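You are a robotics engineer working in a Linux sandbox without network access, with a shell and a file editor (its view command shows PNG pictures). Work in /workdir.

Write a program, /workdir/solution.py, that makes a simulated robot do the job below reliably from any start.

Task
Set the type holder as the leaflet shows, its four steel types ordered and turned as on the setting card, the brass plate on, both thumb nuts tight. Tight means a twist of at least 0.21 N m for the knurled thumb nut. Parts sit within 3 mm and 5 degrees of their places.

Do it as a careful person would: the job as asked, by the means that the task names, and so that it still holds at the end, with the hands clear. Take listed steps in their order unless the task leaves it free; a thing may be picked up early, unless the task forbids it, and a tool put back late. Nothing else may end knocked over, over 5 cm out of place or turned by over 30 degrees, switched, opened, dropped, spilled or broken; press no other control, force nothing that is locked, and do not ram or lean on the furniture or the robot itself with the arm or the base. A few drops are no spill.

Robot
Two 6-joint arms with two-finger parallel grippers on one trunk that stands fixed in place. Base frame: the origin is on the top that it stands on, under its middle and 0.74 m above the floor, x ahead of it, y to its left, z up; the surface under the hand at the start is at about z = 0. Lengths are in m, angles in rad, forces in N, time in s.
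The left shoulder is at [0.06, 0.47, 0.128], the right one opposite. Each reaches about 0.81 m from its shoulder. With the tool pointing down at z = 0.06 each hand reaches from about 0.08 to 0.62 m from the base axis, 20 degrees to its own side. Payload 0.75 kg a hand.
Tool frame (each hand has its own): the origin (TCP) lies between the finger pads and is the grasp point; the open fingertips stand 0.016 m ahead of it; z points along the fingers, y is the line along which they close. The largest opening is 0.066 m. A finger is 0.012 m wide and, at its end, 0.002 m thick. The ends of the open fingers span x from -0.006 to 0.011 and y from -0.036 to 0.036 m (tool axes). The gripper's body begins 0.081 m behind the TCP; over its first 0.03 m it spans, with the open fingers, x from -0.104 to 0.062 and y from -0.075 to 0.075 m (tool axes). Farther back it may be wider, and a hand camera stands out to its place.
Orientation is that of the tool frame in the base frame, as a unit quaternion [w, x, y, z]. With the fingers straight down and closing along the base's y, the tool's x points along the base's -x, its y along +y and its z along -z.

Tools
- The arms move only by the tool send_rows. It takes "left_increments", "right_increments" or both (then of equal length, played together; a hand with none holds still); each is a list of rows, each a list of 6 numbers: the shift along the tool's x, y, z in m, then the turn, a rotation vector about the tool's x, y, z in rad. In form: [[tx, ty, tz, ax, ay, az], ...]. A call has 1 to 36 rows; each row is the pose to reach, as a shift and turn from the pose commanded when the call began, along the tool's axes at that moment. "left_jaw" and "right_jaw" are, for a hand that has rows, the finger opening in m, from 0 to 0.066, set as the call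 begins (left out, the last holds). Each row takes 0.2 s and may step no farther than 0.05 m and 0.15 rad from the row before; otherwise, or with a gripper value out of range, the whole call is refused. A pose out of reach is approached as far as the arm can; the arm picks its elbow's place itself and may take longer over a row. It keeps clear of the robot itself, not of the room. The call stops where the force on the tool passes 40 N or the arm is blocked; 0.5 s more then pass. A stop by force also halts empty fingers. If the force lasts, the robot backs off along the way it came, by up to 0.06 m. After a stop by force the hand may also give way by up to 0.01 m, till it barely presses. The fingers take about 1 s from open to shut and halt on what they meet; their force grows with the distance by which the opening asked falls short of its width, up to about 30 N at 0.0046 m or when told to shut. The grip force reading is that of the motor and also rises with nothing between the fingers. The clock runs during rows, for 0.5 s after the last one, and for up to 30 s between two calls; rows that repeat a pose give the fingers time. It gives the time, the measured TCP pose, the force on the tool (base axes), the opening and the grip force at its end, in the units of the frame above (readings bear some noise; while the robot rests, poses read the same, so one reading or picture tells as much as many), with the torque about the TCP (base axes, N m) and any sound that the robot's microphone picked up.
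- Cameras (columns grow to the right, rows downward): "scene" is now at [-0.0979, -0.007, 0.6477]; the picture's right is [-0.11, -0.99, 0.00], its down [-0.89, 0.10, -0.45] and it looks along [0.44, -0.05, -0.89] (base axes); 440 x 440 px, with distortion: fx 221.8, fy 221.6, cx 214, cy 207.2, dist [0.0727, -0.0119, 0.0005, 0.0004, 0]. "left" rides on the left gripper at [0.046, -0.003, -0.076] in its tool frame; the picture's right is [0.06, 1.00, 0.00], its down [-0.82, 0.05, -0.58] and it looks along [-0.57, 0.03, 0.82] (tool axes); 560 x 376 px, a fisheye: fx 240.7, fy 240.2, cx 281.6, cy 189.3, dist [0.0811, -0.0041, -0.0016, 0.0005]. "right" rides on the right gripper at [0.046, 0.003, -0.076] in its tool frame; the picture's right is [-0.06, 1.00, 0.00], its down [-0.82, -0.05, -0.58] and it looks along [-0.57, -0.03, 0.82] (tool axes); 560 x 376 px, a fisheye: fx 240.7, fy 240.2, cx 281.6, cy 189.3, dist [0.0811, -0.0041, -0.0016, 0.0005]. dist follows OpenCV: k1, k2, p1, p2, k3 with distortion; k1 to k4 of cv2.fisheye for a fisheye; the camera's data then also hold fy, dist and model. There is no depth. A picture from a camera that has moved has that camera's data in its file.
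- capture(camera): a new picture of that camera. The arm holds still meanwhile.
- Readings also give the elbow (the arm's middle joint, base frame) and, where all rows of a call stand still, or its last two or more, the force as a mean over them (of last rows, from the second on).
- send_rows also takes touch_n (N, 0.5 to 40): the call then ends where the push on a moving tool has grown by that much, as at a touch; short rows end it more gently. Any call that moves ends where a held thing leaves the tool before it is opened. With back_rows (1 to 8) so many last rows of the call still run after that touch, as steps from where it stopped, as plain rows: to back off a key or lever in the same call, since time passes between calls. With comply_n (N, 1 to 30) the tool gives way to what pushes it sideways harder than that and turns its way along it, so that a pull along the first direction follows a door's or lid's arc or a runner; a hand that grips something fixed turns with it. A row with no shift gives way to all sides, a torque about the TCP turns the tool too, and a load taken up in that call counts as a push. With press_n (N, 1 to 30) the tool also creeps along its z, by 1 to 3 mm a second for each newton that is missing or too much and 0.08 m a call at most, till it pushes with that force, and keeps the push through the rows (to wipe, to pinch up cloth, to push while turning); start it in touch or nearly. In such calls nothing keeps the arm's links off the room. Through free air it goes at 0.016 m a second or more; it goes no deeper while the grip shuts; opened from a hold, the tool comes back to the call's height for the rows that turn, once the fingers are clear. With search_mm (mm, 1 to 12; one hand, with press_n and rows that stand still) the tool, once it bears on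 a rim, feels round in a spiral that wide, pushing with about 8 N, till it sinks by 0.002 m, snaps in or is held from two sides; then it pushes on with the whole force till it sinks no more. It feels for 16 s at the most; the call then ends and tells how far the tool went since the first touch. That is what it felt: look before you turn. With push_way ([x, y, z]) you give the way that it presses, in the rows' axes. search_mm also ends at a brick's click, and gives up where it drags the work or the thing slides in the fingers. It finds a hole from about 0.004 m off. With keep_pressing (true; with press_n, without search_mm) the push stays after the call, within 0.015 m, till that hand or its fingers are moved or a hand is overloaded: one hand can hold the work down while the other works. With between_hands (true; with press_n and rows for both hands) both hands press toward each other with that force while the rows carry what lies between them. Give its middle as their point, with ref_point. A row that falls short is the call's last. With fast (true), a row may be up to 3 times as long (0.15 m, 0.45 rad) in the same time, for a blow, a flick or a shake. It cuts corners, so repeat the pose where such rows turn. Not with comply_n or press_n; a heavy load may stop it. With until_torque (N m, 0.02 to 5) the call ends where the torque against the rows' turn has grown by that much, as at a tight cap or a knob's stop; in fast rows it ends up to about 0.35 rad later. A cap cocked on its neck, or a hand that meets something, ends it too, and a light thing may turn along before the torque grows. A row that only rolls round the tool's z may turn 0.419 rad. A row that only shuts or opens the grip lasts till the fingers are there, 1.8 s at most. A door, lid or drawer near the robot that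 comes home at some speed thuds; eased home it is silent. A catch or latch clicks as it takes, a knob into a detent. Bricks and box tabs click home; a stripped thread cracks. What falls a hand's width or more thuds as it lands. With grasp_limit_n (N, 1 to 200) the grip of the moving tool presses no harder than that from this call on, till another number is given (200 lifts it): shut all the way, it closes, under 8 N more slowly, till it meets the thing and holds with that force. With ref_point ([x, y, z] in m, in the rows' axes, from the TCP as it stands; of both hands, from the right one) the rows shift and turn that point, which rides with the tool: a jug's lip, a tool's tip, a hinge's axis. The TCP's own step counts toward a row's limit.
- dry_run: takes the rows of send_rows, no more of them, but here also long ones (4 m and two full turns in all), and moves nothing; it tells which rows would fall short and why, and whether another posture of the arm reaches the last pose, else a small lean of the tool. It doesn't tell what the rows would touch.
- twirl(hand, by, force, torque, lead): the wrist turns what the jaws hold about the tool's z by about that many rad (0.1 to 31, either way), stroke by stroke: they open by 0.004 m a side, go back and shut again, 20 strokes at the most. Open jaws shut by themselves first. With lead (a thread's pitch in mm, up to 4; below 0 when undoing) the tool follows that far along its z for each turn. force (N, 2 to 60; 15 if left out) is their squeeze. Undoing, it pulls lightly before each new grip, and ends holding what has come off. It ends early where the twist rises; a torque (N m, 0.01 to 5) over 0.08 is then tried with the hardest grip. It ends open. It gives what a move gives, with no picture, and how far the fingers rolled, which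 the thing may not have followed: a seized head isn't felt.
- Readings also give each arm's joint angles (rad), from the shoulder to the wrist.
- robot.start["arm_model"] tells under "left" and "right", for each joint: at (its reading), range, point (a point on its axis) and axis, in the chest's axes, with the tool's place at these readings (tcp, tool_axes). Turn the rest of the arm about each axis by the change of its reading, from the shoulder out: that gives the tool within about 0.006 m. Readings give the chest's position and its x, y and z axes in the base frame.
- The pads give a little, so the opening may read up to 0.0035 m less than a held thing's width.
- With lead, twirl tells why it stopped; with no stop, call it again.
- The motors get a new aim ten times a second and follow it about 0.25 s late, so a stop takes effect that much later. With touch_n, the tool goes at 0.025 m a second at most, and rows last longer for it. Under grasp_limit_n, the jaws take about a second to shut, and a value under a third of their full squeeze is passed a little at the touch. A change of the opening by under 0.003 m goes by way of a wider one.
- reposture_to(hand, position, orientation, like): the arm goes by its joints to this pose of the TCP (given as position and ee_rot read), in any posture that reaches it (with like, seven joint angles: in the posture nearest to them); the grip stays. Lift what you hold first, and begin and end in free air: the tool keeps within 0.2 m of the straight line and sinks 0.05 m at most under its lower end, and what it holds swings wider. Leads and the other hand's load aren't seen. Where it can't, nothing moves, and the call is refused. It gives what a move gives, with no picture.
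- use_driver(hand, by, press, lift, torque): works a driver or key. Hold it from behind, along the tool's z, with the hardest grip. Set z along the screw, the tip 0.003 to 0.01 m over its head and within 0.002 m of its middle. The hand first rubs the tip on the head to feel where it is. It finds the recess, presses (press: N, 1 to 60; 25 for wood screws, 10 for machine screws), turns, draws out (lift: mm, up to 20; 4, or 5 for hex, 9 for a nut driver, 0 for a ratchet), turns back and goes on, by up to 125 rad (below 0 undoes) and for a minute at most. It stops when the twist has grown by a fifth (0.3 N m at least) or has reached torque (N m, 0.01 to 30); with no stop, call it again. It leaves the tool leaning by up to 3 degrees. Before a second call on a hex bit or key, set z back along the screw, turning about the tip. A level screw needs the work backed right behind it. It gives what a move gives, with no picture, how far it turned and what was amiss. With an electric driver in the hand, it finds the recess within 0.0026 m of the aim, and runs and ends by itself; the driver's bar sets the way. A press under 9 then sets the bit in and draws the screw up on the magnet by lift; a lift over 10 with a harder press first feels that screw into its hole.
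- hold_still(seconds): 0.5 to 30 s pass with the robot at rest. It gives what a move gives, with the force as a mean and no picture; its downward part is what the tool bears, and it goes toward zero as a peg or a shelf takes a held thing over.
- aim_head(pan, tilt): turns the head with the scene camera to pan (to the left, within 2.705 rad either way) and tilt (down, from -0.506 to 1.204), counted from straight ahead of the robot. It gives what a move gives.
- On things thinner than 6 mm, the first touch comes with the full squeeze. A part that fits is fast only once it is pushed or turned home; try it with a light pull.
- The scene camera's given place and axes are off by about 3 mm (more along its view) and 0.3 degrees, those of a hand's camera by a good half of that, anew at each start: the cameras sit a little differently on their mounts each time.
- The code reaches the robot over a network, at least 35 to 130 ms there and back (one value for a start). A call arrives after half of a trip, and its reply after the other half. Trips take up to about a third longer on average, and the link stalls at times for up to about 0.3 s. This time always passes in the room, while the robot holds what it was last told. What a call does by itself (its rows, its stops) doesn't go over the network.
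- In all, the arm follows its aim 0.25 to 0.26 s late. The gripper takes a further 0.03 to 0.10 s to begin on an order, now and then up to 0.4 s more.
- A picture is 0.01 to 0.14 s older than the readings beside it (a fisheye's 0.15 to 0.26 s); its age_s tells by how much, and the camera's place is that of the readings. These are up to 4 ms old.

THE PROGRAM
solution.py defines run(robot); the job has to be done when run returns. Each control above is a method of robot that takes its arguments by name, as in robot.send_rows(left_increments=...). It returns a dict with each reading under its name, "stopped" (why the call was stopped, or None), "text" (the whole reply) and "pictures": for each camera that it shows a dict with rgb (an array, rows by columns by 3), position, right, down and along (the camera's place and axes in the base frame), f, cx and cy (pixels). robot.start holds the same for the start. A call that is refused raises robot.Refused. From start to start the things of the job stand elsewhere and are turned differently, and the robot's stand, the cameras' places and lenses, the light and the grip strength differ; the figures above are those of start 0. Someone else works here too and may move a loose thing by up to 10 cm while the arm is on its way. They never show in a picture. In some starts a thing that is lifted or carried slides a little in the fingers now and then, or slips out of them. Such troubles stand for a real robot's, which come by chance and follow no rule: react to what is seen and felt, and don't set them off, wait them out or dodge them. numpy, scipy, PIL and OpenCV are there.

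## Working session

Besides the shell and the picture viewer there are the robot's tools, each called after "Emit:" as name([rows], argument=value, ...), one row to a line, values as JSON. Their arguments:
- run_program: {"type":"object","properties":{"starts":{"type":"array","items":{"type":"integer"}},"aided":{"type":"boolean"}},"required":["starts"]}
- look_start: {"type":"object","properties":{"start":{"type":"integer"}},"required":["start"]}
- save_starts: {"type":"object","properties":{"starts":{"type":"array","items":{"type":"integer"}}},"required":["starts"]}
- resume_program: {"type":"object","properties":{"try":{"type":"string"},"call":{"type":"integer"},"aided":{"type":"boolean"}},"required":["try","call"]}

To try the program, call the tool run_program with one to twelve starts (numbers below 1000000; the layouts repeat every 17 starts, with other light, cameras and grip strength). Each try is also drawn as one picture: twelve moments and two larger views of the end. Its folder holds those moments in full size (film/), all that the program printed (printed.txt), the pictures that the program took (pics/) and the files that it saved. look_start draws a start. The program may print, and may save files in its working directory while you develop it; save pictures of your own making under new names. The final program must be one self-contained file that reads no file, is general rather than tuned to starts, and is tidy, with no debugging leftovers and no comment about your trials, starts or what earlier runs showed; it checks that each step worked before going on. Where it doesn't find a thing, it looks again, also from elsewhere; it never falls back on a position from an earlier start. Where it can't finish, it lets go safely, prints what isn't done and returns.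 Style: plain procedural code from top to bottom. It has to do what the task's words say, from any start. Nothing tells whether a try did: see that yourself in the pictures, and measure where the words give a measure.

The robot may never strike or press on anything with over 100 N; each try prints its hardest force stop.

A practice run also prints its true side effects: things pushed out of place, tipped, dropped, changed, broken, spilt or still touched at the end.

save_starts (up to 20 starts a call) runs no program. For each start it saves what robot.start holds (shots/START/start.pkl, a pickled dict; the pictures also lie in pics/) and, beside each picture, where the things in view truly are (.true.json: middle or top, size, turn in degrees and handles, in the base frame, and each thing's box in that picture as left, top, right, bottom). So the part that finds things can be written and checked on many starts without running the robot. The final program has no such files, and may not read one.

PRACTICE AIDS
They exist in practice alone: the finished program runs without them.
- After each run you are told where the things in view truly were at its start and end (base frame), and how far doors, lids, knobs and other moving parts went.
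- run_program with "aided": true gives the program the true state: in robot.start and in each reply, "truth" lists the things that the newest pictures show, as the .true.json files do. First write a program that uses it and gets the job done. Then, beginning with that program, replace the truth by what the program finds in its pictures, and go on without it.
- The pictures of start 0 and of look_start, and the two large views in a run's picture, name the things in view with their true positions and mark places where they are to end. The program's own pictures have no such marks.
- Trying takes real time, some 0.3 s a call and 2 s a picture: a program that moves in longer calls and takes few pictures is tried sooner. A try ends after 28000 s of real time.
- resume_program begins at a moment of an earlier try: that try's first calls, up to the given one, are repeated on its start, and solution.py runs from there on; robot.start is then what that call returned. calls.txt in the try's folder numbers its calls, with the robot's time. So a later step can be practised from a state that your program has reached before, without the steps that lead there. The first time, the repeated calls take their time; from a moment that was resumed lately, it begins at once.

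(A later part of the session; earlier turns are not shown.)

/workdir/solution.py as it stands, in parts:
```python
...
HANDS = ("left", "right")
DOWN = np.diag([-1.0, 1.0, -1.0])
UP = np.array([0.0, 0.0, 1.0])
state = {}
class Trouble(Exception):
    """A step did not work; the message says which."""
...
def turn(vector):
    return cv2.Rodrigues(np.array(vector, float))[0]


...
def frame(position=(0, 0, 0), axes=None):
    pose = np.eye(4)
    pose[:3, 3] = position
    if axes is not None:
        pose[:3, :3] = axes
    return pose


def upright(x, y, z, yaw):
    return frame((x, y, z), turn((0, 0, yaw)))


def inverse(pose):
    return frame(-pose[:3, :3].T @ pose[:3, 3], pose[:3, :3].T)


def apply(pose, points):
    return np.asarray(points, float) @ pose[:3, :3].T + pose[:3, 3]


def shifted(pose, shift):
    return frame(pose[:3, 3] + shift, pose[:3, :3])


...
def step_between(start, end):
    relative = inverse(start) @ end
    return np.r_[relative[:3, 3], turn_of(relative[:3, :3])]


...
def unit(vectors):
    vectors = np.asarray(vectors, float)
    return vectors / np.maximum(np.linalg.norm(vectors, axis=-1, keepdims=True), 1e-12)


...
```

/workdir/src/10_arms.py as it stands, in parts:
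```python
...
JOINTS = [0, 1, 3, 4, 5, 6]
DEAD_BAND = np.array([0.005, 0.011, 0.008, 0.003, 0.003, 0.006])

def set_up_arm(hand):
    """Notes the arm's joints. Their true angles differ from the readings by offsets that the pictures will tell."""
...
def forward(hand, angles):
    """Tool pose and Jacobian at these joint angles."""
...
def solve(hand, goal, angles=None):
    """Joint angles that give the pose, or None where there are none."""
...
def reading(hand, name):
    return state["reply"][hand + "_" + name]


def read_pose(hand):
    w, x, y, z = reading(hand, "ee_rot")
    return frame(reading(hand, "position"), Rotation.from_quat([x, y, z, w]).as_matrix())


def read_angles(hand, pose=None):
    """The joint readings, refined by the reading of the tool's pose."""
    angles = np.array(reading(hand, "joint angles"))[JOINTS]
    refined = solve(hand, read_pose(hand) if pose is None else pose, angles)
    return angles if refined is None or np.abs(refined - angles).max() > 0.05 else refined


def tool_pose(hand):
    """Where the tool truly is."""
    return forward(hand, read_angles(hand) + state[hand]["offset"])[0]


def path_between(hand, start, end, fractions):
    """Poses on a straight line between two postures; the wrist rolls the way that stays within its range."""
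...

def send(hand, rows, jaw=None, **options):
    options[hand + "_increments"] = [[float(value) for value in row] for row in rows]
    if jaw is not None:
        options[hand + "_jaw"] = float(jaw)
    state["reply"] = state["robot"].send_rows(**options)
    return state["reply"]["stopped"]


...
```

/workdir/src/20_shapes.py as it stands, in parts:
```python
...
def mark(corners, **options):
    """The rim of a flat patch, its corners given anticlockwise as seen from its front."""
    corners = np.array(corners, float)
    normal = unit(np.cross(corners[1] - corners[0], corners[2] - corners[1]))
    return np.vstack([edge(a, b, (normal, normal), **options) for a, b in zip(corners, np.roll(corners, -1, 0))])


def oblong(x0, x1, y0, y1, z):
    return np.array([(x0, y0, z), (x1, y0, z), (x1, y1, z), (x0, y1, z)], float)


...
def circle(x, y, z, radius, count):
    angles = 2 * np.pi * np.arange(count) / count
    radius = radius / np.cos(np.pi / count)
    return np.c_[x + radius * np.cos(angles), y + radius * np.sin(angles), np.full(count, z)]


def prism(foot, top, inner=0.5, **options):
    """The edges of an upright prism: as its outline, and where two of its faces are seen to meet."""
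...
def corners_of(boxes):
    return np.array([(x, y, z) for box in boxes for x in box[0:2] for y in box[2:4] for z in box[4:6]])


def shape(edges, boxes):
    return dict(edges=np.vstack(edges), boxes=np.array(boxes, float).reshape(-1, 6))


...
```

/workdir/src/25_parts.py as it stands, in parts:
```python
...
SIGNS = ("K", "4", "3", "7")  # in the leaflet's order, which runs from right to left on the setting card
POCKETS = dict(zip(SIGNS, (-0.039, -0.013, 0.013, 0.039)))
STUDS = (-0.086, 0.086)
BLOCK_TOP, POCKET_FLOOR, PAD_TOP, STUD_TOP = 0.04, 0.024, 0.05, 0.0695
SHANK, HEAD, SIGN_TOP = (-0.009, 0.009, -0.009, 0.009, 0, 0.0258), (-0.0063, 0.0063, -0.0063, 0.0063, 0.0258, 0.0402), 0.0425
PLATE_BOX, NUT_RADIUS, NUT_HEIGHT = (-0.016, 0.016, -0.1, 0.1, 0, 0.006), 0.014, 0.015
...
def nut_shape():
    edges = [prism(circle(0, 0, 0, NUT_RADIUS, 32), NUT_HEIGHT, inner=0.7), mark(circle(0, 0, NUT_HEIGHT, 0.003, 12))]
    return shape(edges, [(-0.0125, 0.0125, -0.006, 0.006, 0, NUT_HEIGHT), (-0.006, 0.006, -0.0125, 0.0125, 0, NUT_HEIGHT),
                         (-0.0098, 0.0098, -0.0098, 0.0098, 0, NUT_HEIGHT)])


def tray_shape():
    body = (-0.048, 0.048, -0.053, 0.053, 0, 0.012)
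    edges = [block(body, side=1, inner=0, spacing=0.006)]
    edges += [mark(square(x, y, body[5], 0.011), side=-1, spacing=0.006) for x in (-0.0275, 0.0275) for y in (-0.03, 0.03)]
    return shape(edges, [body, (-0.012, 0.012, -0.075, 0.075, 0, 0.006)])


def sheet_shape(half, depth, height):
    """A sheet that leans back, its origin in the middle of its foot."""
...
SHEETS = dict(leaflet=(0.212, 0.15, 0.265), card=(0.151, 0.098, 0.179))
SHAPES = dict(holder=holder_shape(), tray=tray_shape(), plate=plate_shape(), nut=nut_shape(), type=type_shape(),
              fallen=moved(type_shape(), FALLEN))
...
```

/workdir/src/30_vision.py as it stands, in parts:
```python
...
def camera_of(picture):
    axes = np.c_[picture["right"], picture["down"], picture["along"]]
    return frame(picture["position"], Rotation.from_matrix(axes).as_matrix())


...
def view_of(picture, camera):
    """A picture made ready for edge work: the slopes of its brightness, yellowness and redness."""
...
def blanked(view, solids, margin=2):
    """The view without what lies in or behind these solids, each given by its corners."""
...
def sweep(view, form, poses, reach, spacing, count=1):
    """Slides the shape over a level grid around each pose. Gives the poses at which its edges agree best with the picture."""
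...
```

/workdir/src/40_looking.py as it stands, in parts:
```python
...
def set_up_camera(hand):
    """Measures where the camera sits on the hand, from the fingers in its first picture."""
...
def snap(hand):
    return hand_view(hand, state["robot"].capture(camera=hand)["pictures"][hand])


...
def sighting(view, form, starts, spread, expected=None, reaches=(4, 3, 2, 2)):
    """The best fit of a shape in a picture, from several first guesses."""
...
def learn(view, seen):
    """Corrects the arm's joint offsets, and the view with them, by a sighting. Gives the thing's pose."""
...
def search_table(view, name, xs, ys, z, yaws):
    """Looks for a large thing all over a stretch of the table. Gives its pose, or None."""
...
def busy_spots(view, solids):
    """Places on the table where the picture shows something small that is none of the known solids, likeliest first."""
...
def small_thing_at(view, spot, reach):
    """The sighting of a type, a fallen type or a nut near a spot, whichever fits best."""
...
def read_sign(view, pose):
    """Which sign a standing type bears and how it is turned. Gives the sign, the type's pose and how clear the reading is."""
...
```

View /workdir/v/a.png

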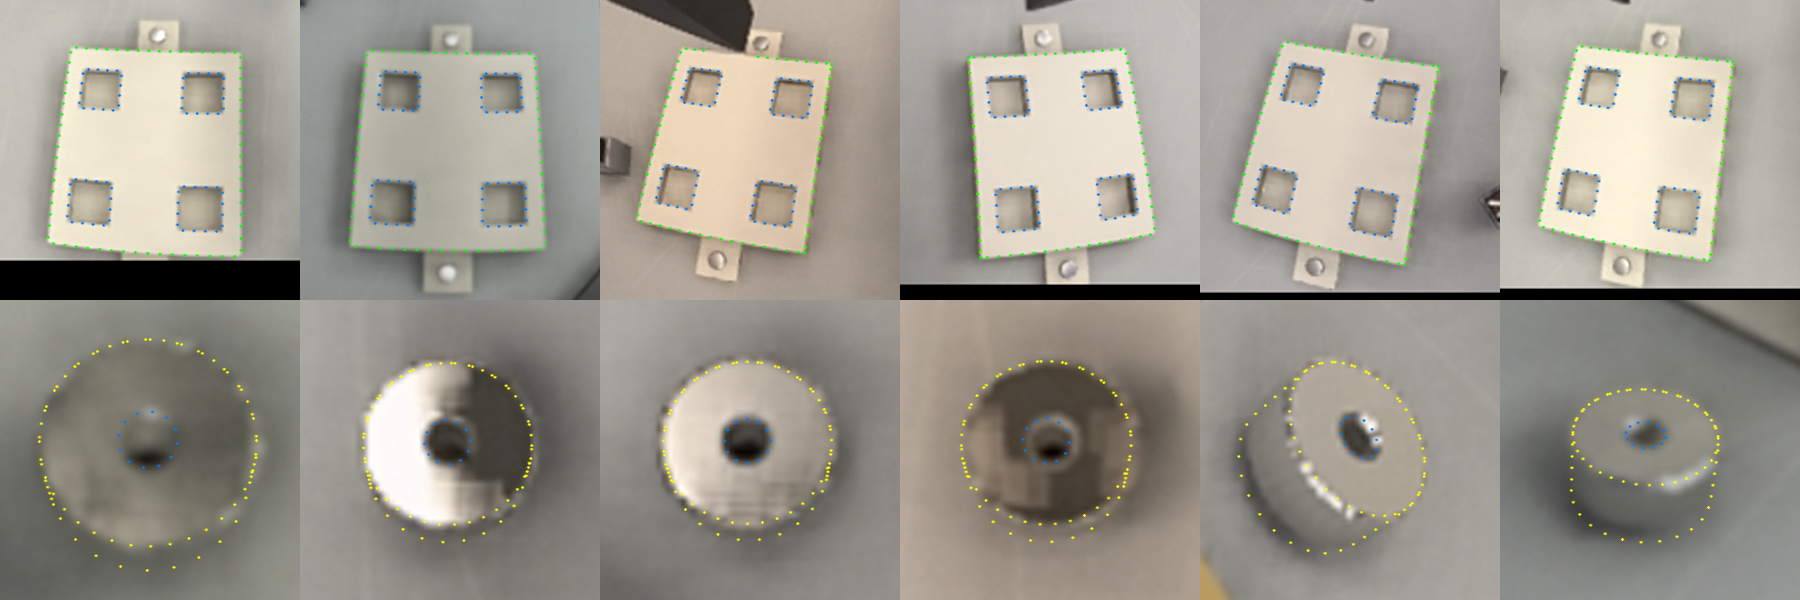

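```bash
cd /workdir && python3 - <<'E'
s=open('src/25_parts.py').read()
s=s.replace('''    edges = [prism(circle(0, 0, 0, NUT_RADIUS, 32), NUT_HEIGHT, inner=0.7), mark(circle(0, 0, NUT_HEIGHT, 0.003, 12))]
    return shape(edges, [(-0.0125, 0.0125, -0.006, 0.006, 0, NUT_HEIGHT), (-0.006, 0.006, -0.0125, 0.0125, 0, NUT_HEIGHT),
                         (-0.0098, 0.0098, -0.0098, 0.0098, 0, NUT_HEIGHT)])''','''    edges = [prism(circle(0, 0, 0, 0.0137, 24), NUT_HEIGHT, inner=0, weight=0.15), mark(circle(0, 0, NUT_HEIGHT, 0.0137, 36)),
             mark(circle(0, 0, NUT_HEIGHT, 0.0037, 12), side=-1, weight=1.3)]
    return shape(edges, [(-x, x, -y, y, 0, NUT_HEIGHT) for x, y in ((0.0128, 0.005), (0.0097, 0.0097), (0.005, 0.0128))])''')
s=s.replace("(-0.009, 0.009, -0.009, 0.009, 0, 0.0258), (-0.0063, 0.0063, -0.0063, 0.0063, 0.0258, 0.0402), 0.0425","(-0.009, 0.009, -0.009, 0.009, 0, 0.026), (-0.0063, 0.0063, -0.0063, 0.0063, 0.026, 0.04), 0.0425")
s=s.replace("body = (-0.048, 0.048, -0.053, 0.053, 0, 0.012)","body = (-0.047, 0.047, -0.052, 0.052, 0, 0.015)").replace("for x in (-0.0275, 0.0275) for y in (-0.03, 0.03)","for x in (-0.0273, 0.0273) for y in (-0.0293, 0.0293)").replace("0, 0.006)])\n\n\ndef sheet","0, 0.007)])\n\n\ndef sheet")
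open('src/25_parts.py','w').write(s)
s=open('src/10_arms.py').read()
s=s.replace("DEAD_BAND = np.array([0.005, 0.011, 0.008, 0.003, 0.003, 0.006])","DEAD_BAND = np.array([0.0047, 0.0115, 0.0075, 0.003, 0.0015, 0.0055])\nSMALLEST_STEP = np.array([0.0012, 0.002, 0.003, 0.003, 0.003, 0.003])")
a=s.index('def send('); 
s=s[:a]+'''def rows_to(command, poses):
    """The rows that lead from the commanded pose through these poses; their turns run on past half a circle."""
    rows = [np.zeros(6)]
    for pose in poses:
        row = step_between(command, pose)
        other = row[3:] - 2 * np.pi * unit(row[3:])
        if np.linalg.norm(other - rows[-1][3:]) < np.linalg.norm(row[3:] - rows[-1][3:]):
            row[3:] = other
        rows.append(row)
    return [row.tolist() for row in rows[1:]]


def send(hand, rows, jaw=None, **options):
    """Plays rows with one hand. Gives why they were stopped, or None."""
    options[hand + "_increments"] = np.array(rows, float).tolist()
    if jaw is not None:
        options[hand + "_jaw"] = float(jaw)
    state["reply"] = state["robot"].send_rows(**options)
    return state["reply"]["stopped"]


def move(hand, goal, stride=0.04, rest=0, **options):
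    """Moves the tool straight to a pose; each joint's command leads by its dead band. Gives why it stopped, or None."""
    arm = state[hand]
    now, end = read_angles(hand), solve(hand, goal)
    if end is None:
        raise Trouble("a pose is out of the %s arm's reach" % hand)
    end = end - arm["offset"]
    lead = np.where(np.abs(end - now) > SMALLEST_STEP, np.sign(end - now) * DEAD_BAND, arm["lead"])
    fractions = np.linspace(0, 1, 13)
    poses = path_between(hand, now + lead, end + lead, fractions)
    steps = np.array([step_between(a, b) for a, b in zip(poses, poses[1:])])
    cost = np.maximum(np.linalg.norm(steps[:, :3], axis=1) / stride, np.linalg.norm(steps[:, 3:], axis=1) / 0.11) + 1e-9
    marks = np.linspace(0, cost.sum(), int(cost.sum()) + 2)
    poses = path_between(hand, now + lead, end + lead, np.interp(marks, np.r_[0, np.cumsum(cost)], fractions))
    poses = poses[int(cost.sum() < 0.5):] + poses[-1:] * rest
    command, stopped = forward(hand, now + arm["lead"])[0], None
    while poses and not stopped:
        part, poses = poses[:26], poses[26:]
        stopped = send(hand, rows_to(command, part), **options)
        command = part[-1]
    after = read_angles(hand)
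    slack, at_rim = np.clip(end + lead - after, -2 * DEAD_BAND, 2 * DEAD_BAND), np.sign(after - now) * DEAD_BAND
    share = np.interp(np.abs(after - now), [0.002, 0.004, 0.03], [0, 0.5, 1])
    arm["lead"] = slack + share * (at_rim - slack)
    return stopped


def settle(hand, goal, tolerance=0.0012, tries=3):
    """Brings the tool to a pose, correcting until the readings agree. Gives the distance that is left."""
    for attempt in range(tries + 1):
        error = step_between(goal, tool_pose(hand))
        left = max(np.linalg.norm(error[:3]), 0.05 * np.linalg.norm(error[3:]))
        if left < tolerance or attempt == tries:
            return left
        move(hand, goal, rest=1)


def set_jaw(hand, opening, **options):
    send(hand, np.zeros((2, 6)), opening, **options)
    return reading(hand, "grip_width")


'''
open('src/10_arms.py','w').write(s)
E
cat > src/50_room.py <<'E'
# ---------------------------------------------------------------- room to move

TRAVEL_HEIGHT = 0.14
OPEN = 0.05


def robot_solids():
    """The head's post and the arms' feet, as poses with boxes."""
    solids = [(frame((0, 0, 0.06), turn((0, -0.3, 0))), [(-0.022, 0.022, -0.022, 0.022, 0, 0.45)])]
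    for yaw in np.arange(4) * np.pi / 4:
        solids.append((upright(0, 0, 0, yaw), [(-0.043, 0.043, -0.018, 0.018, 0, 0.04), (-0.03, 0.03, -0.012, 0.012, 0, 0.08)]))
        solids += [(upright(*state[hand]["point"][0][:2], 0, yaw), [(-0.104, 0.104, -0.043, 0.043, 0, 0.012),
                                                                    (-0.066, 0.066, -0.027, 0.027, 0, 0.08)]) for hand in HANDS]
    return solids + [(frame(state[hand]["point"][0] * (1, 1, 0)), [(-0.22, 0, -0.07, 0.07, 0, 0.08)]) for hand in HANDS]


def sheet_solid(name, pose):
    half, depth, height = SHEETS[name]
    return pose @ frame(axes=turn((0, np.arctan2(depth, height), 0))), [(0, 0.06, -half, half, 0, np.hypot(depth, height))]


def shape_of(thing):
    return SHAPES[thing.get("sign") or thing["kind"]] if thing["kind"] == "type" else SHAPES[thing["kind"]]


def solids(*but):
    """All that is known to stand on the table."""
    return state["fixed"] + [(thing["pose"], shape_of(thing)["boxes"]) for thing in state["things"]
                             if not any(thing is other for other in but)]


def hulls(these):
    return [apply(pose, corners_of([box])) for pose, boxes in these for box in boxes]


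def gripper_points(opening):
    """Points on the fingers and on the gripper's body, in the tool's axes."""
    points = []
    for rise in np.r_[np.arange(0, 0.04, 0.004), 0.046, 0.055, 0.07]:
        front, back, thick = -0.003 - 0.37 * rise, 0.009 + 0.19 * rise, 0.002 + 0.44 * min(rise, 0.055)
        for x, y in ((front, 0), (front, 0.5 * thick), ((front + back) / 2, 0), ((front + back) / 2, 0.8 * thick), (back, 0), (back, thick)):
            points += [(x, side * (opening / 2 + y), 0.0168 - rise) for side in (1, -1)]
    rim = oblong(-0.104, 0.07, -0.075, 0.075, 0)
    rim = np.vstack([np.linspace(a, b, 8, endpoint=False) for a, b in zip(rim, np.roll(rim, -1, 0))])
    return np.vstack([points, rim - 0.079 * UP, rim * 0.5 - 0.079 * UP, rim - 0.115 * UP, rim * 0.35 - 0.2 * UP])


def clearance(points, these):
    """How far the nearest of the points keeps from the solids."""
    least = 1.0
    for pose, boxes in these:
        boxes = np.array(boxes)
        local = apply(inverse(pose), points)[:, None]
        outside = np.maximum(boxes[:, 0::2] - local, local - boxes[:, 1::2])
        least = min(least, (np.linalg.norm(np.maximum(outside, 0), axis=2) + np.minimum(outside.max(2), 0)).min())
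    return least


def posture(hand, pose, bend=0.45):
    """Joint angles for a pose that lies well within the arm's reach, else None."""
    arm = state[hand]
    if np.linalg.norm(pose[:3, 3] - 0.205 * pose[:3, 2] - arm["point"][1]) > 0.62:
        return None
    angles = solve(hand, pose)
    if angles is None or angles[2] < bend or abs(angles[4]) < 0.3:
        return None
    inside = (angles - arm["offset"] > arm["range"][:, 0] + 0.07) & (angles - arm["offset"] < arm["range"][:, 1] - 0.07)
    return angles if inside.all() else None


def within_reach(hand, pose):
    """The pose, leaned outward as far as the arm needs to get there; None where that doesn't help."""
    axis = unit(np.cross(pose[:3, 3] - state[hand]["point"][0], UP))
    for lean in np.arange(0, 0.65, 0.08):
        leaned = frame(pose[:3, 3], turn(axis * lean) @ pose[:3, :3])
        if posture(hand, leaned, 0.4) is not None:
            return leaned
    return None


def raised(hand, pose, height=TRAVEL_HEIGHT):
    return within_reach(hand, shifted(pose, UP * max(0, height - pose[2, 3])))


def tool_over(x, y, z, yaw):
    return frame((x, y, z), turn((0, 0, yaw)) @ DOWN)


def bearing(hand, point):
    """The tool's yaw at which the wrist is not rolled."""
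    away = np.asarray(point)[:2] - state[hand]["point"][0][:2]
    return np.arctan2(away[1], away[0])


def course(hand, route):
    """Poses along a route from where the tool is, closely spaced."""
    stations = [read_angles(hand) + state[hand]["offset"]] + [solve(hand, pose) for pose in route]
    poses = []
    for start, end in zip(stations, stations[1:]):
        poses += path_between(hand, start, end, np.linspace(0, 1, 2 + int(np.abs(end - start).max() / 0.25))[1:])
    return poses


def robot_allows(hand, route):
    """Asks the robot whether the arm gets along a route without meeting the robot itself."""
    poses = course(hand, route)
    poses = [poses[i] for i in np.unique(np.linspace(0, len(poses) - 1, 36).round().astype(int))]
    angles, read = read_angles(hand) + state[hand]["offset"], []
    for pose in poses:
        angles = solve(hand, pose, angles)
        if angles is None:
            return False
        read.append(forward(hand, angles - state[hand]["offset"])[0])
    try:
        reply = state["robot"].dry_run(**{hand + "_increments": rows_to(read_pose(hand), read)})
    except state["robot"].Refused:
        return False
    state["why"] = reply["text"]
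    return "fall short" not in reply["text"]


def routes(hand, goal):
    """Ways to a pose through the free space over the table, the plainest first."""
    here = tool_pose(hand)
    for height in (TRAVEL_HEIGHT, TRAVEL_HEIGHT + 0.06):
        up, over = raised(hand, here, height), raised(hand, goal, height)
        if over is None:
            continue
        first = [] if up is None or here[2, 3] > height - 0.015 else [up]
        last = [over, goal] if goal[2, 3] < height - 0.001 else [goal]
        yield first + last
        for x, y in ((0.21, 0.2), (0.17, 0.25), (0.24, 0.08), (0.27, 0.3)):
            place = (x, np.sign(state[hand]["point"][0][1]) * y)
            rolls = [solve(hand, pose)[5] for pose in (here, over)]
            yield first + [tool_over(*place, height, bearing(hand, place) + roll) for roll in rolls] + last


def travel(hand, goal, rest=2, jaw=None):
    """Takes the tool, and what it holds, to a pose without touching anything."""
    held = state[hand]["held"]
    points = gripper_points(max(jaw or 0, reading(hand, "grip_width")))
    if held:
        points = np.vstack([points, apply(held["in_hand"], corners_of(shape_of(held)["boxes"]))])
    around = solids(held)
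    for route in routes(hand, goal):
        high = [pose for pose in course(hand, route) if pose[2, 3] > TRAVEL_HEIGHT - 0.02]
        if all(clearance(apply(pose, points), around) > 0.008 for pose in high) and robot_allows(hand, route):
            for pose in route:
                last = pose is route[-1]
                stopped = move(hand, pose, rest=rest * last, jaw=jaw if last or pose[2, 3] > 0.12 and pose is not route[0] else None)
                if stopped:
                    raise Trouble("the %s arm was stopped on its way: %s" % (hand, stopped))
            return
    raise Trouble("the %s arm has no free way" % hand)


def park(hand):
    x, y = state[hand]["point"][0][:2] + (0.16, 0)
    if np.linalg.norm(tool_pose(hand)[:3, 3] - (x, y, 0.3)) > 0.04:
        travel(hand, tool_over(x, y, 0.3, 0), rest=0)


def use(hand):
    """Gets the other arm out of this one's way."""
    park(HANDS[hand == "left"])


E
cat > src/60_finding.py <<'E'
# ---------------------------------------------------------------- finding things

def scene_view(pan=0.0, tilt=1.1):
    for hand in HANDS:
        park(hand)
    if np.abs(np.subtract(state["reply"]["head pan, tilt"], (pan, tilt))).max() > 0.02:
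        state["robot"].aim_head(pan=pan, tilt=tilt)
        state["reply"] = state["robot"].hold_still(seconds=0.5)
    picture = state["robot"].capture(camera="scene")["pictures"]["scene"]
    arms = [corners_of([(-0.15, 0.12, y - 0.06, y + 0.06, 0, 0.45)]) for y in (state[hand]["point"][0][1] for hand in HANDS)]
    return blanked(view_of(picture, camera_of(picture)), arms)


def find_fixtures():
    """Finds the leaflet, the card, the holder, the tray and the plate with the scene camera."""
    wanted = dict(leaflet=((0.2, 0.6), (-0.45, 0.45), 0, np.arange(-0.5, 0.51, 0.1)),
                  card=((0.2, 0.6), (-0.45, 0.45), 0, np.arange(-0.5, 0.51, 0.1)),
                  holder=((0.05, 0.4), (-0.2, 0.3), 0, np.arange(-0.2, 0.21, 0.1)),
                  tray=((0.05, 0.4), (0.0, 0.5), 0, [-0.15, 0, 0.15]),
                  plate=((-0.05, 0.45), (-0.45, 0.2), 0.014, np.arange(-1.5, 1.6, 0.2)))
    for pan, tilt in ((0.0, 1.1), (0.25, 0.95), (-0.25, 0.95)):
        view = scene_view(pan, tilt)
        for name in list(wanted):
            pose = search_table(blanked(view, hulls(solid for solid in state["fixed"] if solid[1][0][5] > 0.15)), name, *wanted[name])
            if pose is None:
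                continue
            del wanted[name]
            state[name] = pose
            if name in SHEETS:
                state["fixed"].append(sheet_solid(name, pose))
            elif name == "plate":
                state["things"].append(dict(kind="plate", pose=pose))
                state["fixed"].append((pose, [(-0.023, 0.023, -0.068, 0.068, -0.014, -0.009)]))
            else:
                state["fixed"].append((pose, SHAPES[name]["boxes"]))
        if not wanted:
            break
    if "holder" in wanted or "plate" in wanted:
        raise Trouble("the holder or the plate was not found")
    return view


def calibrate(hand):
    """Learns the arm's joint offsets from a look along the holder."""
    use(hand)
    holder, side = state["holder"], np.sign(state[hand]["point"][0][1])
    doubt = state[hand]["doubt"]
    for along, height in ((0.085, 0.15), (0.12, 0.19), (0.06, 0.2)):
        x, y, _ = apply(holder, (0, side * along, 0))
        travel(hand, within_reach(hand, tool_over(max(x, 0.14), y, height, -side * np.pi / 2)))
        view = snap(hand)
        guesses = [holder @ upright(0, 0, z, yaw) for yaw in np.arange(-0.1, 0.11, 0.05) for z in (-0.008, 0, 0.008)]
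        seen = sighting(view, SHAPES["holder"], sweep(view, SHAPES["holder"], guesses, 0.036, 0.003, 4), FIXED, holder, (12, 8, 6, 4, 3, 2, 2))
        if seen["score"] > 0.5:
            learn(view, seen)
            state[hand]["doubt"] = doubt
            learn(view, sighting(view, SHAPES["holder"], [holder], FIXED, holder))
            return
    raise Trouble("the %s hand's camera did not find the holder" % hand)


def hover_over(spot, height=0.13):
    """Takes the nearer hand over a spot, so that its camera sees what is there."""
    for hand in sorted(HANDS, key=lambda hand: np.linalg.norm(spot[:2] - state[hand]["point"][0][:2])):
        for roll in (0, 0.8, -0.8, 1.6, -1.6, 2.4, -2.4):
            pose = within_reach(hand, tool_over(spot[0], spot[1], height, bearing(hand, spot) + roll))
            if pose is not None and clearance(apply(pose, gripper_points(OPEN)), solids()) > 0.02:
                use(hand)
                try:
                    travel(hand, pose, jaw=OPEN)
                    return hand
                except Trouble:
                    pass
    return None


def examine(view, spot, reach=0.02):
    """Notes the type or nut that a hand's picture shows near a spot. Gives it, or None."""
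    known = [thing for thing in solids() if np.linalg.norm(thing[0][:2, 3] - spot[:2]) < 0.3]
    seen = small_thing_at(blanked(view, hulls(known), 0), spot, reach)
    thing = dict(kind=seen["kind"])
    if seen["kind"] == "type":
        thing["sign"], pose, clarity = read_sign(view, seen["pose"])
        if clarity < 0.12:
            return None
        seen = sighting(view, shape_of(thing), [pose], LOOSE)
    if seen["score"] < 0.42:
        return None
    thing["pose"] = learn(view, seen)
    state["things"].append(thing)
    return thing


def count(*kinds):
    return sum(thing["kind"] in kinds for thing in state["things"])


def all_found():
    return count("type", "fallen") >= len(SIGNS) and count("nut") >= len(STUDS)


def find_small_things(view):
    """Looks closely at each likely spot in a scene picture until all types and nuts are known."""
    clear = blanked(view, hulls(solids()), 0)
    spots = [small_thing_at(clear, spot, 0.024) for spot in busy_spots(view, hulls(solids()))[:12]]
    for seen in spots:
        spot = seen["pose"][:3, 3]
        if all_found():
            return
        if seen["score"] > 0.4 and clearance([spot + 0.01 * UP], solids()) > 0.004:
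            hand = hover_over(spot)
            if hand:
                examine(snap(hand), spot)


E
cat > dev/rec.py <<'E'
import pickle, time, traceback
class Rec:
    def __init__(s,robot):
        s._r=robot; s.start=robot.start; s.Refused=robot.Refused; s.log=[('start',{},robot.start)]; s.f=open('notes.txt','w'); s.views=[]
    def __getattr__(s,n):
        f=getattr(s._r,n)
        def g(**kw):
            r=f(**kw); s.log.append((n,kw,r)); return r
        return g
    def dump(s): pickle.dump(s.log,open('log.pkl','wb'))
def note(*a):
    R=state['robot']; np.set_printoptions(precision=1,suppress=True,linewidth=200)
    print('#%d'%(len(R.log)-1),*[('%.2f'%x if isinstance(x,float) else x) for x in a],file=R.f,flush=True)
def mm(step): return np.r_[step[:3]*1e3,np.degrees(step[3:])]
E
cat > dev/ex5.py <<'E'
def run(robot):
    cv2.setNumThreads(1)
    robot=Rec(robot); state.update(robot=robot,reply=robot.start,things=[])
    for h in HANDS: set_up_arm(h); set_up_camera(h)
    state['fixed']=robot_solids()
    try: body(robot)
    except Exception: print(traceback.format_exc()[-600:],state.get('why'))
    finally: robot.dump()
def held_fit(view,h,th):
    v=dict(view,camera=state[h]['mount'])
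    doubt=np.diag([.003,.003,.003,.1,.1,.1])**2
    pose,score,_=fit(v,shape_of(th),th['in_hand'],th['in_hand'],doubt,(8,6,4,3,2,2))
    note('in hand',mm(step_between(th['grip'],pose)),score); th['in_hand']=pose
def holder_fit(view,h,th):
    tool=view['camera']@inverse(state[h]['mount'])
    v=blanked(view,hulls([(tool@th['in_hand'],shape_of(th)['boxes'])]+[(t['pose'],shape_of(t)['boxes']) for t in state['things'] if t.get('set')]))
    H=state['holder']; seen=sighting(v,SHAPES['holder'],sweep(v,SHAPES['holder'],[H],.006,.001),FIXED,H); note('holder',mm(step_between(H,seen['pose'])),seen['score']); learn(v,seen)
def body(robot):
    view=find_fixtures(); calibrate('right'); calibrate('left'); find_small_things(view)
    note([(t['kind'],t.get('sign'),(t['pose'][:2,3]*1e3).round().tolist()) for t in state['things']])
    h='left'; use(h)
    for i,sign in enumerate(SIGNS):
        th=[t for t in state['things'] if t.get('sign')==sign][0]
        tip=(0.019,0.029)[i%2]; width=(.018,.0126)[i%2]
        target=state['holder']@frame((0,POCKETS[sign],POCKET_FLOOR))
        for yaw in (-np.pi/2,np.pi/2):
            G=tool_over(0,0,tip,yaw)@frame((-.003,0,-.0168))
            if all(posture(h,shifted(p@G,UP*z),.35) is not None for p in (th['pose'],target) for z in (0,.04)): break
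        else: note('no grip',sign); continue
        travel(h,shifted(th['pose']@G,.04*UP),jaw=width+.012)
        for z in (.04,0):
            view=snap(h); seen=sighting(view,shape_of(th),sweep(view,shape_of(th),[th['pose']],.01,.0015),LOOSE); p=learn(view,seen); note(sign,'seen',mm(step_between(th['pose'],p)),seen['score']); th['pose']=p
            if z: settle(h,shifted(p@G,.03*UP),.002,1)
            settle(h,p@G)
        th['grip']=th['in_hand']=inverse(G); note('shut',set_jaw(h,0.0)*1e3,mm(step_between(p@G,tool_pose(h))),reading(h,'grasp_force')); state[h]['held']=th
        move(h,shifted(tool_pose(h),.04*UP),rest=2); held_fit(snap(h),h,th)
        over=shifted(target,UP*(BLOCK_TOP-POCKET_FLOOR))
        travel(h,shifted(over,.012*UP)@inverse(th['in_hand']))
        for z in (.008,.003):
            view=snap(h); held_fit(view,h,th); holder_fit(view,h,th); note('off',mm(step_between(over,tool_pose(h)@th['in_hand'])))
            settle(h,shifted(over,z*UP)@inverse(th['in_hand']),.0008); note('settled',mm(step_between(over,tool_pose(h)@th['in_hand'])))
        send(h,np.zeros((3,6)),press_n=6,search_mm=4); note(state['reply']['stopped'],state['reply']['time_s'],[l for l in state['reply']['text'].split('\n') if not l.startswith(('left','right','chest','head','time'))],reading(h,'wrist_force'))
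        note('after',mm(step_between(over,tool_pose(h)@th['in_hand'])))
        send(h,np.zeros((2,6))); view=snap(h); held_fit(view,h,th); holder_fit(view,h,th); e=step_between(over,tool_pose(h)@th['in_hand']); note('seen after',mm(e))
        if e[2]>-.004:
            send(h,np.zeros((3,6)),press_n=10,search_mm=6); note(state['reply']['stopped'],state['reply']['time_s'],mm(step_between(over,tool_pose(h)@th['in_hand'])))
        set_jaw(h,width+.01); state[h]['held']=None; th.update(pose=target,set=True)
        move(h,shifted(tool_pose(h),.04*UP),rest=2); snap(h)
    park(h); robot.capture(camera='scene')
E
cat src/*.py dev/rec.py dev/ex5.py > solution.py; python3 -c "import solution"
```

```text
(no output)
```

Emit:
run_program(starts=[2,3], aided=true)

```text
start 2: the program ran to its end; ended at 245 s after 168 calls; force stops 0; side effects: none; picture: runs/009_start2/film.png
truly, at the start (base frame, m): steel type middle [0.157, 0.091, 0.021], turned -68.0 degrees; steel type middle [0.348, 0.159, 0.021], turned -179.0 degrees; steel type middle [0.085, 0.223, 0.021], turned 44.0 degrees; steel type middle [0.274, 0.516, 0.021], turned 60.0 degrees; brass retaining plate middle [0.213, -0.14, 0.017], turned -90.0 degrees; knurled thumb nut middle [0.131, -0.14, 0.008], turned -102.0 degrees; knurled thumb nut middle [0.273, -0.186, 0.008], turned -81.0 degrees; type holder leaflet middle [0.462, -0.129, 0.133], turned -99.0 degrees; setting card middle [0.538, 0.3, 0.089], turned -91.0 degrees
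truly, at the end (base frame, m): steel type middle [0.248, 0.081, 0.045], turned -90.0 degrees; steel type middle [0.248, 0.107, 0.045], turned -90.0 degrees; steel type middle [0.248, 0.133, 0.045], turned -90.0 degrees; steel type middle [0.248, 0.159, 0.045], turned -90.0 degrees; brass retaining plate middle [0.213, -0.14, 0.017], turned -90.0 degrees; knurled thumb nut middle [0.131, -0.14, 0.008], turned -102.0 degrees; knurled thumb nut middle [0.273, -0.186, 0.008], turned -81.0 degrees; setting card middle [0.538, 0.3, 0.089], turned -91.0 degrees

start 3: the program ran to its end; ended at 106 s after 75 calls; force stops 0; side effects: none; picture: runs/009_start3/film.png
truly, at the start (base frame, m): steel type middle [0.339, 0.423, 0.021], turned -147.0 degrees; steel type middle [0.127, 0.008, 0.021], turned -97.0 degrees; steel type middle [0.345, 0.314, 0.021], turned 132.0 degrees; steel type middle [0.299, 0.225, 0.021], turned -5.0 degrees; brass retaining plate middle [0.163, -0.19, 0.017], turned -90.0 degrees; knurled thumb nut middle [0.37, 0.128, 0.008], turned -130.0 degrees; knurled thumb nut middle [0.085, -0.233, 0.008], turned 109.0 degrees; setting card middle [0.491, 0.354, 0.089], turned -109.0 degrees; type holder leaflet middle [0.46, -0.129, 0.133], turned -86.0 degrees
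truly, at the end (base frame, m): steel type middle [0.198, 0.031, 0.045], turned -90.0 degrees; steel type middle [0.127, 0.008, 0.021], turned -97.0 degrees; steel type middle [0.345, 0.314, 0.021], turned 132.0 degrees; steel type middle [0.299, 0.225, 0.021], turned -5.0 degrees; brass retaining plate middle [0.163, -0.19, 0.017], turned -90.0 degrees; knurled thumb nut middle [0.37, 0.128, 0.008], turned -130.0 degrees; knurled thumb nut middle [0.085, -0.233, 0.008], turned 109.0 degrees; type holder leaflet middle [0.46, -0.129, 0.133], turned -86.0 degrees; setting card middle [0.491, 0.354, 0.089], turned -109.0 degrees
Traceback (most recent call last):
  File "solution.py", line 977, in run
    try: body(robot)
         ~~~~^^^^^^^
  File "solution.py", line 994, in body
    th=[t for t in state['things'] if t.get('sign')==sign][0]
       ~~~~~~~~~~~~~~~~~~~~~~~~~~~~~~~~~~~~~~~~~~~~~~~~~~~^^^
IndexError: list index out of range
 every row is in reach
```

```bash
cd /workdir && ls && ls runs && cat runs/009_start2/notes.txt && echo ------- && cat runs/009_start3/notes.txt
```

```text
dev
pics
runs
shots
solution.py
src
start0
v
002_start1
003_start0
004_start0
005_start0
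005_start4
006_start0
006_start10
006_start2
006_start3
007_start17
007_start18
007_start19
007_start20
007_start21
007_start22
007_start23
007_start24
007_start25
008_start0
009_start2
009_start3
#41 [('plate', None, [214.0, -141.0]), ('type', '4', [351.0, 160.0]), ('type', '3', [85.0, 222.0]), ('type', 'K', [157.0, 92.0]), ('type', '7', [277.0, 519.0]), ('nut', None, [134.0, -137.0]), ('nut', None, [276.0, -182.0])]
#47 K seen [ 0.4  0.4 -0.  -0.   0.   0. ] 0.76
#51 K seen [ 0.4 -1.2  0.   0.  -0.   0.3] 0.69
#55 shut 17.40 [ 0.8 -0.3  0.8 -0.1  0.2  0.1] 33.20
#57 in hand [ 0.  -1.6  1.8 -0.6 -0.2  0.1] 0.69
#62 in hand [ 0.  -1.9  2.5 -1.8 -0.3  0.4] 0.54
#62 holder [-1.   3.8 -0.1  0.4  0.2 -0.1] 0.59
#62 off [ 0.3 -7.  13.8 -1.9 -0.3 -0. ]
#64 settled [-0.8 -0.   8.2  0.1  0.1 -0.3]
#65 in hand [ 0.7  0.1  3.1  0.2 -1.3  0.9] 0.58
#65 holder [ 0.  -0.2  0.2 -0.1  0.   0. ] 0.61
#65 off [-0.1  2.1  8.7  2.2 -1.   0.3]
#68 settled [ 1.1  1.3  2.3  0.2 -0.1  0. ]
#69 stopped in row 3 (left hand): it sank and bears again, or is held from two sides; the commanded pose is now the measured one 98.30 ['the left tool went since the first touch: [-0.0011, 0.0004, -0.0147]', 'stopped in row 3 (left hand): it sank and bears again, or is held from two sides; the commanded pose is now the measured one'] [1.7, -0.8, 3.0]
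#69 after [  1.5  -0.5 -14.   -0.9  -1.    1.1]
#71 in hand [ 2.3  1.3  3.3  2.3 -3.6  0.7] 0.45
#71 holder [ 0.1 -1.1 -0.4  0.   0.  -0. ] 0.58
#71 seen after [  3.1   1.7 -13.5   1.   -3.3   1. ]
#79 4 seen [-1.2 -0.   0.  -0.   0.  -0.4] 0.77
#83 4 seen [0.6 0.1 0.  0.  0.  0.2] 0.75
#84 shut 12.20 [ 0.  -1.1 -0.6 -0.2  0.2 -0.2] 32.90
#86 in hand [-0.5 -0.4 -1.4 -0.1  0.9  0.6] 0.70
#91 in hand [-0.7 -0.8 -3.4  0.6  0.9 -0.5] 0.57
#91 holder [-0.2  0.6 -1.6  0.   0.2  0. ] 0.60
#91 off [-0.4 -3.2 10.2  0.7 -0.2 -0.6]
#93 settled [ 0.  -0.   8.6 -0.   0.   0.1]
#94 in hand [-0.4  0.7 -3.6  2.7  0.1 -0.8] 0.55
#94 holder [-0.  -0.9  0.1 -0.  -0.   0. ] 0.60
#94 off [ 0.4  2.3  8.3  2.1 -0.7 -0.2]
#97 settled [ 1.3  0.5  2.3  0.2 -0.1 -0. ]
#98 stopped in row 3 (left hand): it sank and bears again, or is held from two sides; the commanded pose is now the measured one 137.40 ['the left tool went since the first touch: [-0.0014, 0.0045, -0.0138]', 'stopped in row 3 (left hand): it sank and bears again, or is held from two sides; the commanded pose is now the measured one'] [-0.9, 0.3, -1.2]
#98 after [  1.3   0.  -15.7  -0.6  -0.3  -0.4]
#100 in hand [ 1.4  1.9 -3.2  5.9 -4.1  0.1] 0.49
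#100 holder [ 0.1 -0.4 -0.3 -0.   0.   0. ] 0.60
#100 seen after [  2.9   1.6 -15.    2.7  -4.6   0.6]
#108 3 seen [-0.1 -2.3  0.  -0.   0.   1.8] 0.62
#113 3 seen [-0.2  0.1  0.   0.  -0.  -0.6] 0.65
#117 shut 17.00 [ 0.5 -2.3 -2.5  0.6  0.3 -0.2] 33.10
#119 in hand [-0.  -0.8 -2.9 -0.7 -0.3 -0.2] 0.66
#124 in hand [ 0.4 -0.4 -1.3 -1.8 -1.  -0.5] 0.53
#124 holder [-1.9  2.4 -2.   0.1  0.3  0.1] 0.63
#124 off [ 3.4 -2.5 16.4 -1.4 -1.1 -0.5]
#125 settled [ 0.2 -0.7  8.1 -0.5 -0.1 -0.2]
#126 in hand [ 0.1 -0.6 -0.6 -2.7 -0.5 -1.3] 0.55
#126 holder [-0.5 -0.9 -0.6  0.1  0.1  0. ] 0.66
#126 off [ 0.4 -0.1  9.4 -1.6  0.4 -1. ]
#129 settled [ 0.2 -1.   4.6 -0.1 -0.2 -0.2]
#130 stopped in row 3 (left hand): it sank and bears again, or is held from two sides; the commanded pose is now the measured one 184.70 ['the left tool went since the first touch: [-0.0006, 0.0042, -0.0163]', 'stopped in row 3 (left hand): it sank and bears again, or is held from two sides; the commanded pose is now the measured one'] [-1.0, 1.1, 1.9]
#130 after [  1.7  -0.7 -13.3  -0.8  -0.2  -0.8]
#132 in hand [ 0.  -1.7 -0.7 -4.2 -0.1 -0.2] 0.53
#132 holder [ 0.4 -0.5  0.  -0.   0.   0. ] 0.64
#132 seen after [  1.3  -1.4 -13.5  -2.2   0.2   0.3]
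#140 7 seen [ 0.8  0.4  0.  -0.  -0.   1.8] 0.74
#144 7 seen [-0.8 -0.7 -0.  -0.  -0.  -0.7] 0.69
#148 shut 12.00 [-0.1 -1.5  1.4  0.1  0.  -0.1] 33.20
#150 in hand [-0.4  0.6  0.6 -0.2  0.5 -0.3] 0.59
#155 in hand [ 0.3  0.8  0.8  0.1 -0.7  0.7] 0.59
#155 holder [-1.8  2.8 -2.2  0.3  0.4  0. ] 0.64
#155 off [ 4.  -2.8 15.6 -0.1 -1.7  0.7]
#156 settled [0.2 0.2 8.  0.1 0.2 0. ]
#157 in hand [-0.1  1.4 -1.8  3.1 -0.1  0. ] 0.64
#157 holder [-0.1  0.2  0.   0.   0.  -0. ] 0.64
#157 off [-0.2  0.6  5.5  3.1  0.8 -0.7]
#158 settled [-0.2  0.1  3.4 -0.2 -0.4 -0. ]
#159 None 236.30 ['the left tool went since the first touch: [-0.0003, -0.0006, -0.0036]'] [1.9, -5.8, 8.1]
#159 after [  1.1  -4.4 -18.6  -2.9  -1.3  -1.5]
#161 in hand [ 0.2  1.4  2.6 -0.2 -0.8  0.1] 0.49
#161 holder [-0.1 -1.7 -0.1 -0.1  0.  -0. ] 0.67
#161 seen after [  1.4  -2.3 -14.   -6.1  -1.9  -1.5]
-------
#41 [('plate', None, [163.0, -193.0]), ('type', '3', [346.0, 313.0]), ('type', '7', [301.0, 224.0]), ('type', 'K', [342.0, 422.0]), ('nut', None, [374.0, 124.0]), ('nut', None, [85.0, -227.0])]
#47 K seen [-2.8 -3.   0.1 -0.  -0.  -2.7] 0.84
#52 K seen [ 0.   0.5  0.   0.  -0.   0. ] 0.72
#55 shut 17.20 [ 0.2  0.6  1.1  0.2 -0.2 -0.3] 30.40
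#57 in hand [ 0.1  1.1  0.6  0.3 -0.2  0.3] 0.78
#62 in hand [ 0.   0.7  0.1 -0.3 -0.1  0.6] 0.56
#62 holder [ 1.5  3.   0.7  0.3  0.3 -0.1] 0.59
#62 off [-0.2 -3.7 12.4 -0.6  0.   0.8]
#65 settled [ 0.6 -0.  10.7  0.3  0.1  0.2]
#66 in hand [-0.1  0.7 -0.1  0.  -0.1 -0.2] 0.59
#66 holder [ 0.3 -0.   0.3  0.   0.  -0. ] 0.58
#66 off [ 0.2  0.1 10.3  0.5  0.2 -0.6]
#69 settled [-0.2 -0.9  1.6 -0.2  0.  -0. ]
#70 stopped in row 3 (left hand): it sank and bears again, or is held from two sides; the commanded pose is now the measured one 101.40 ['the left tool went since the first touch: [0.0001, 0.0006, -0.0136]', 'stopped in row 3 (left hand): it sank and bears again, or is held from two sides; the commanded pose is now the measured one'] [1.1, -2.4, 1.5]
#70 after [ -0.5   0.3 -14.8  -0.2   0.    0. ]
#72 in hand [ 0.2 -0.   1.7 -3.1 -0.6  0.8] 0.59
#72 holder [-0.2 -0.4  0.   0.   0.  -0. ] 0.56
#72 seen after [ -0.    0.  -13.   -3.3  -0.5   1.1]
```

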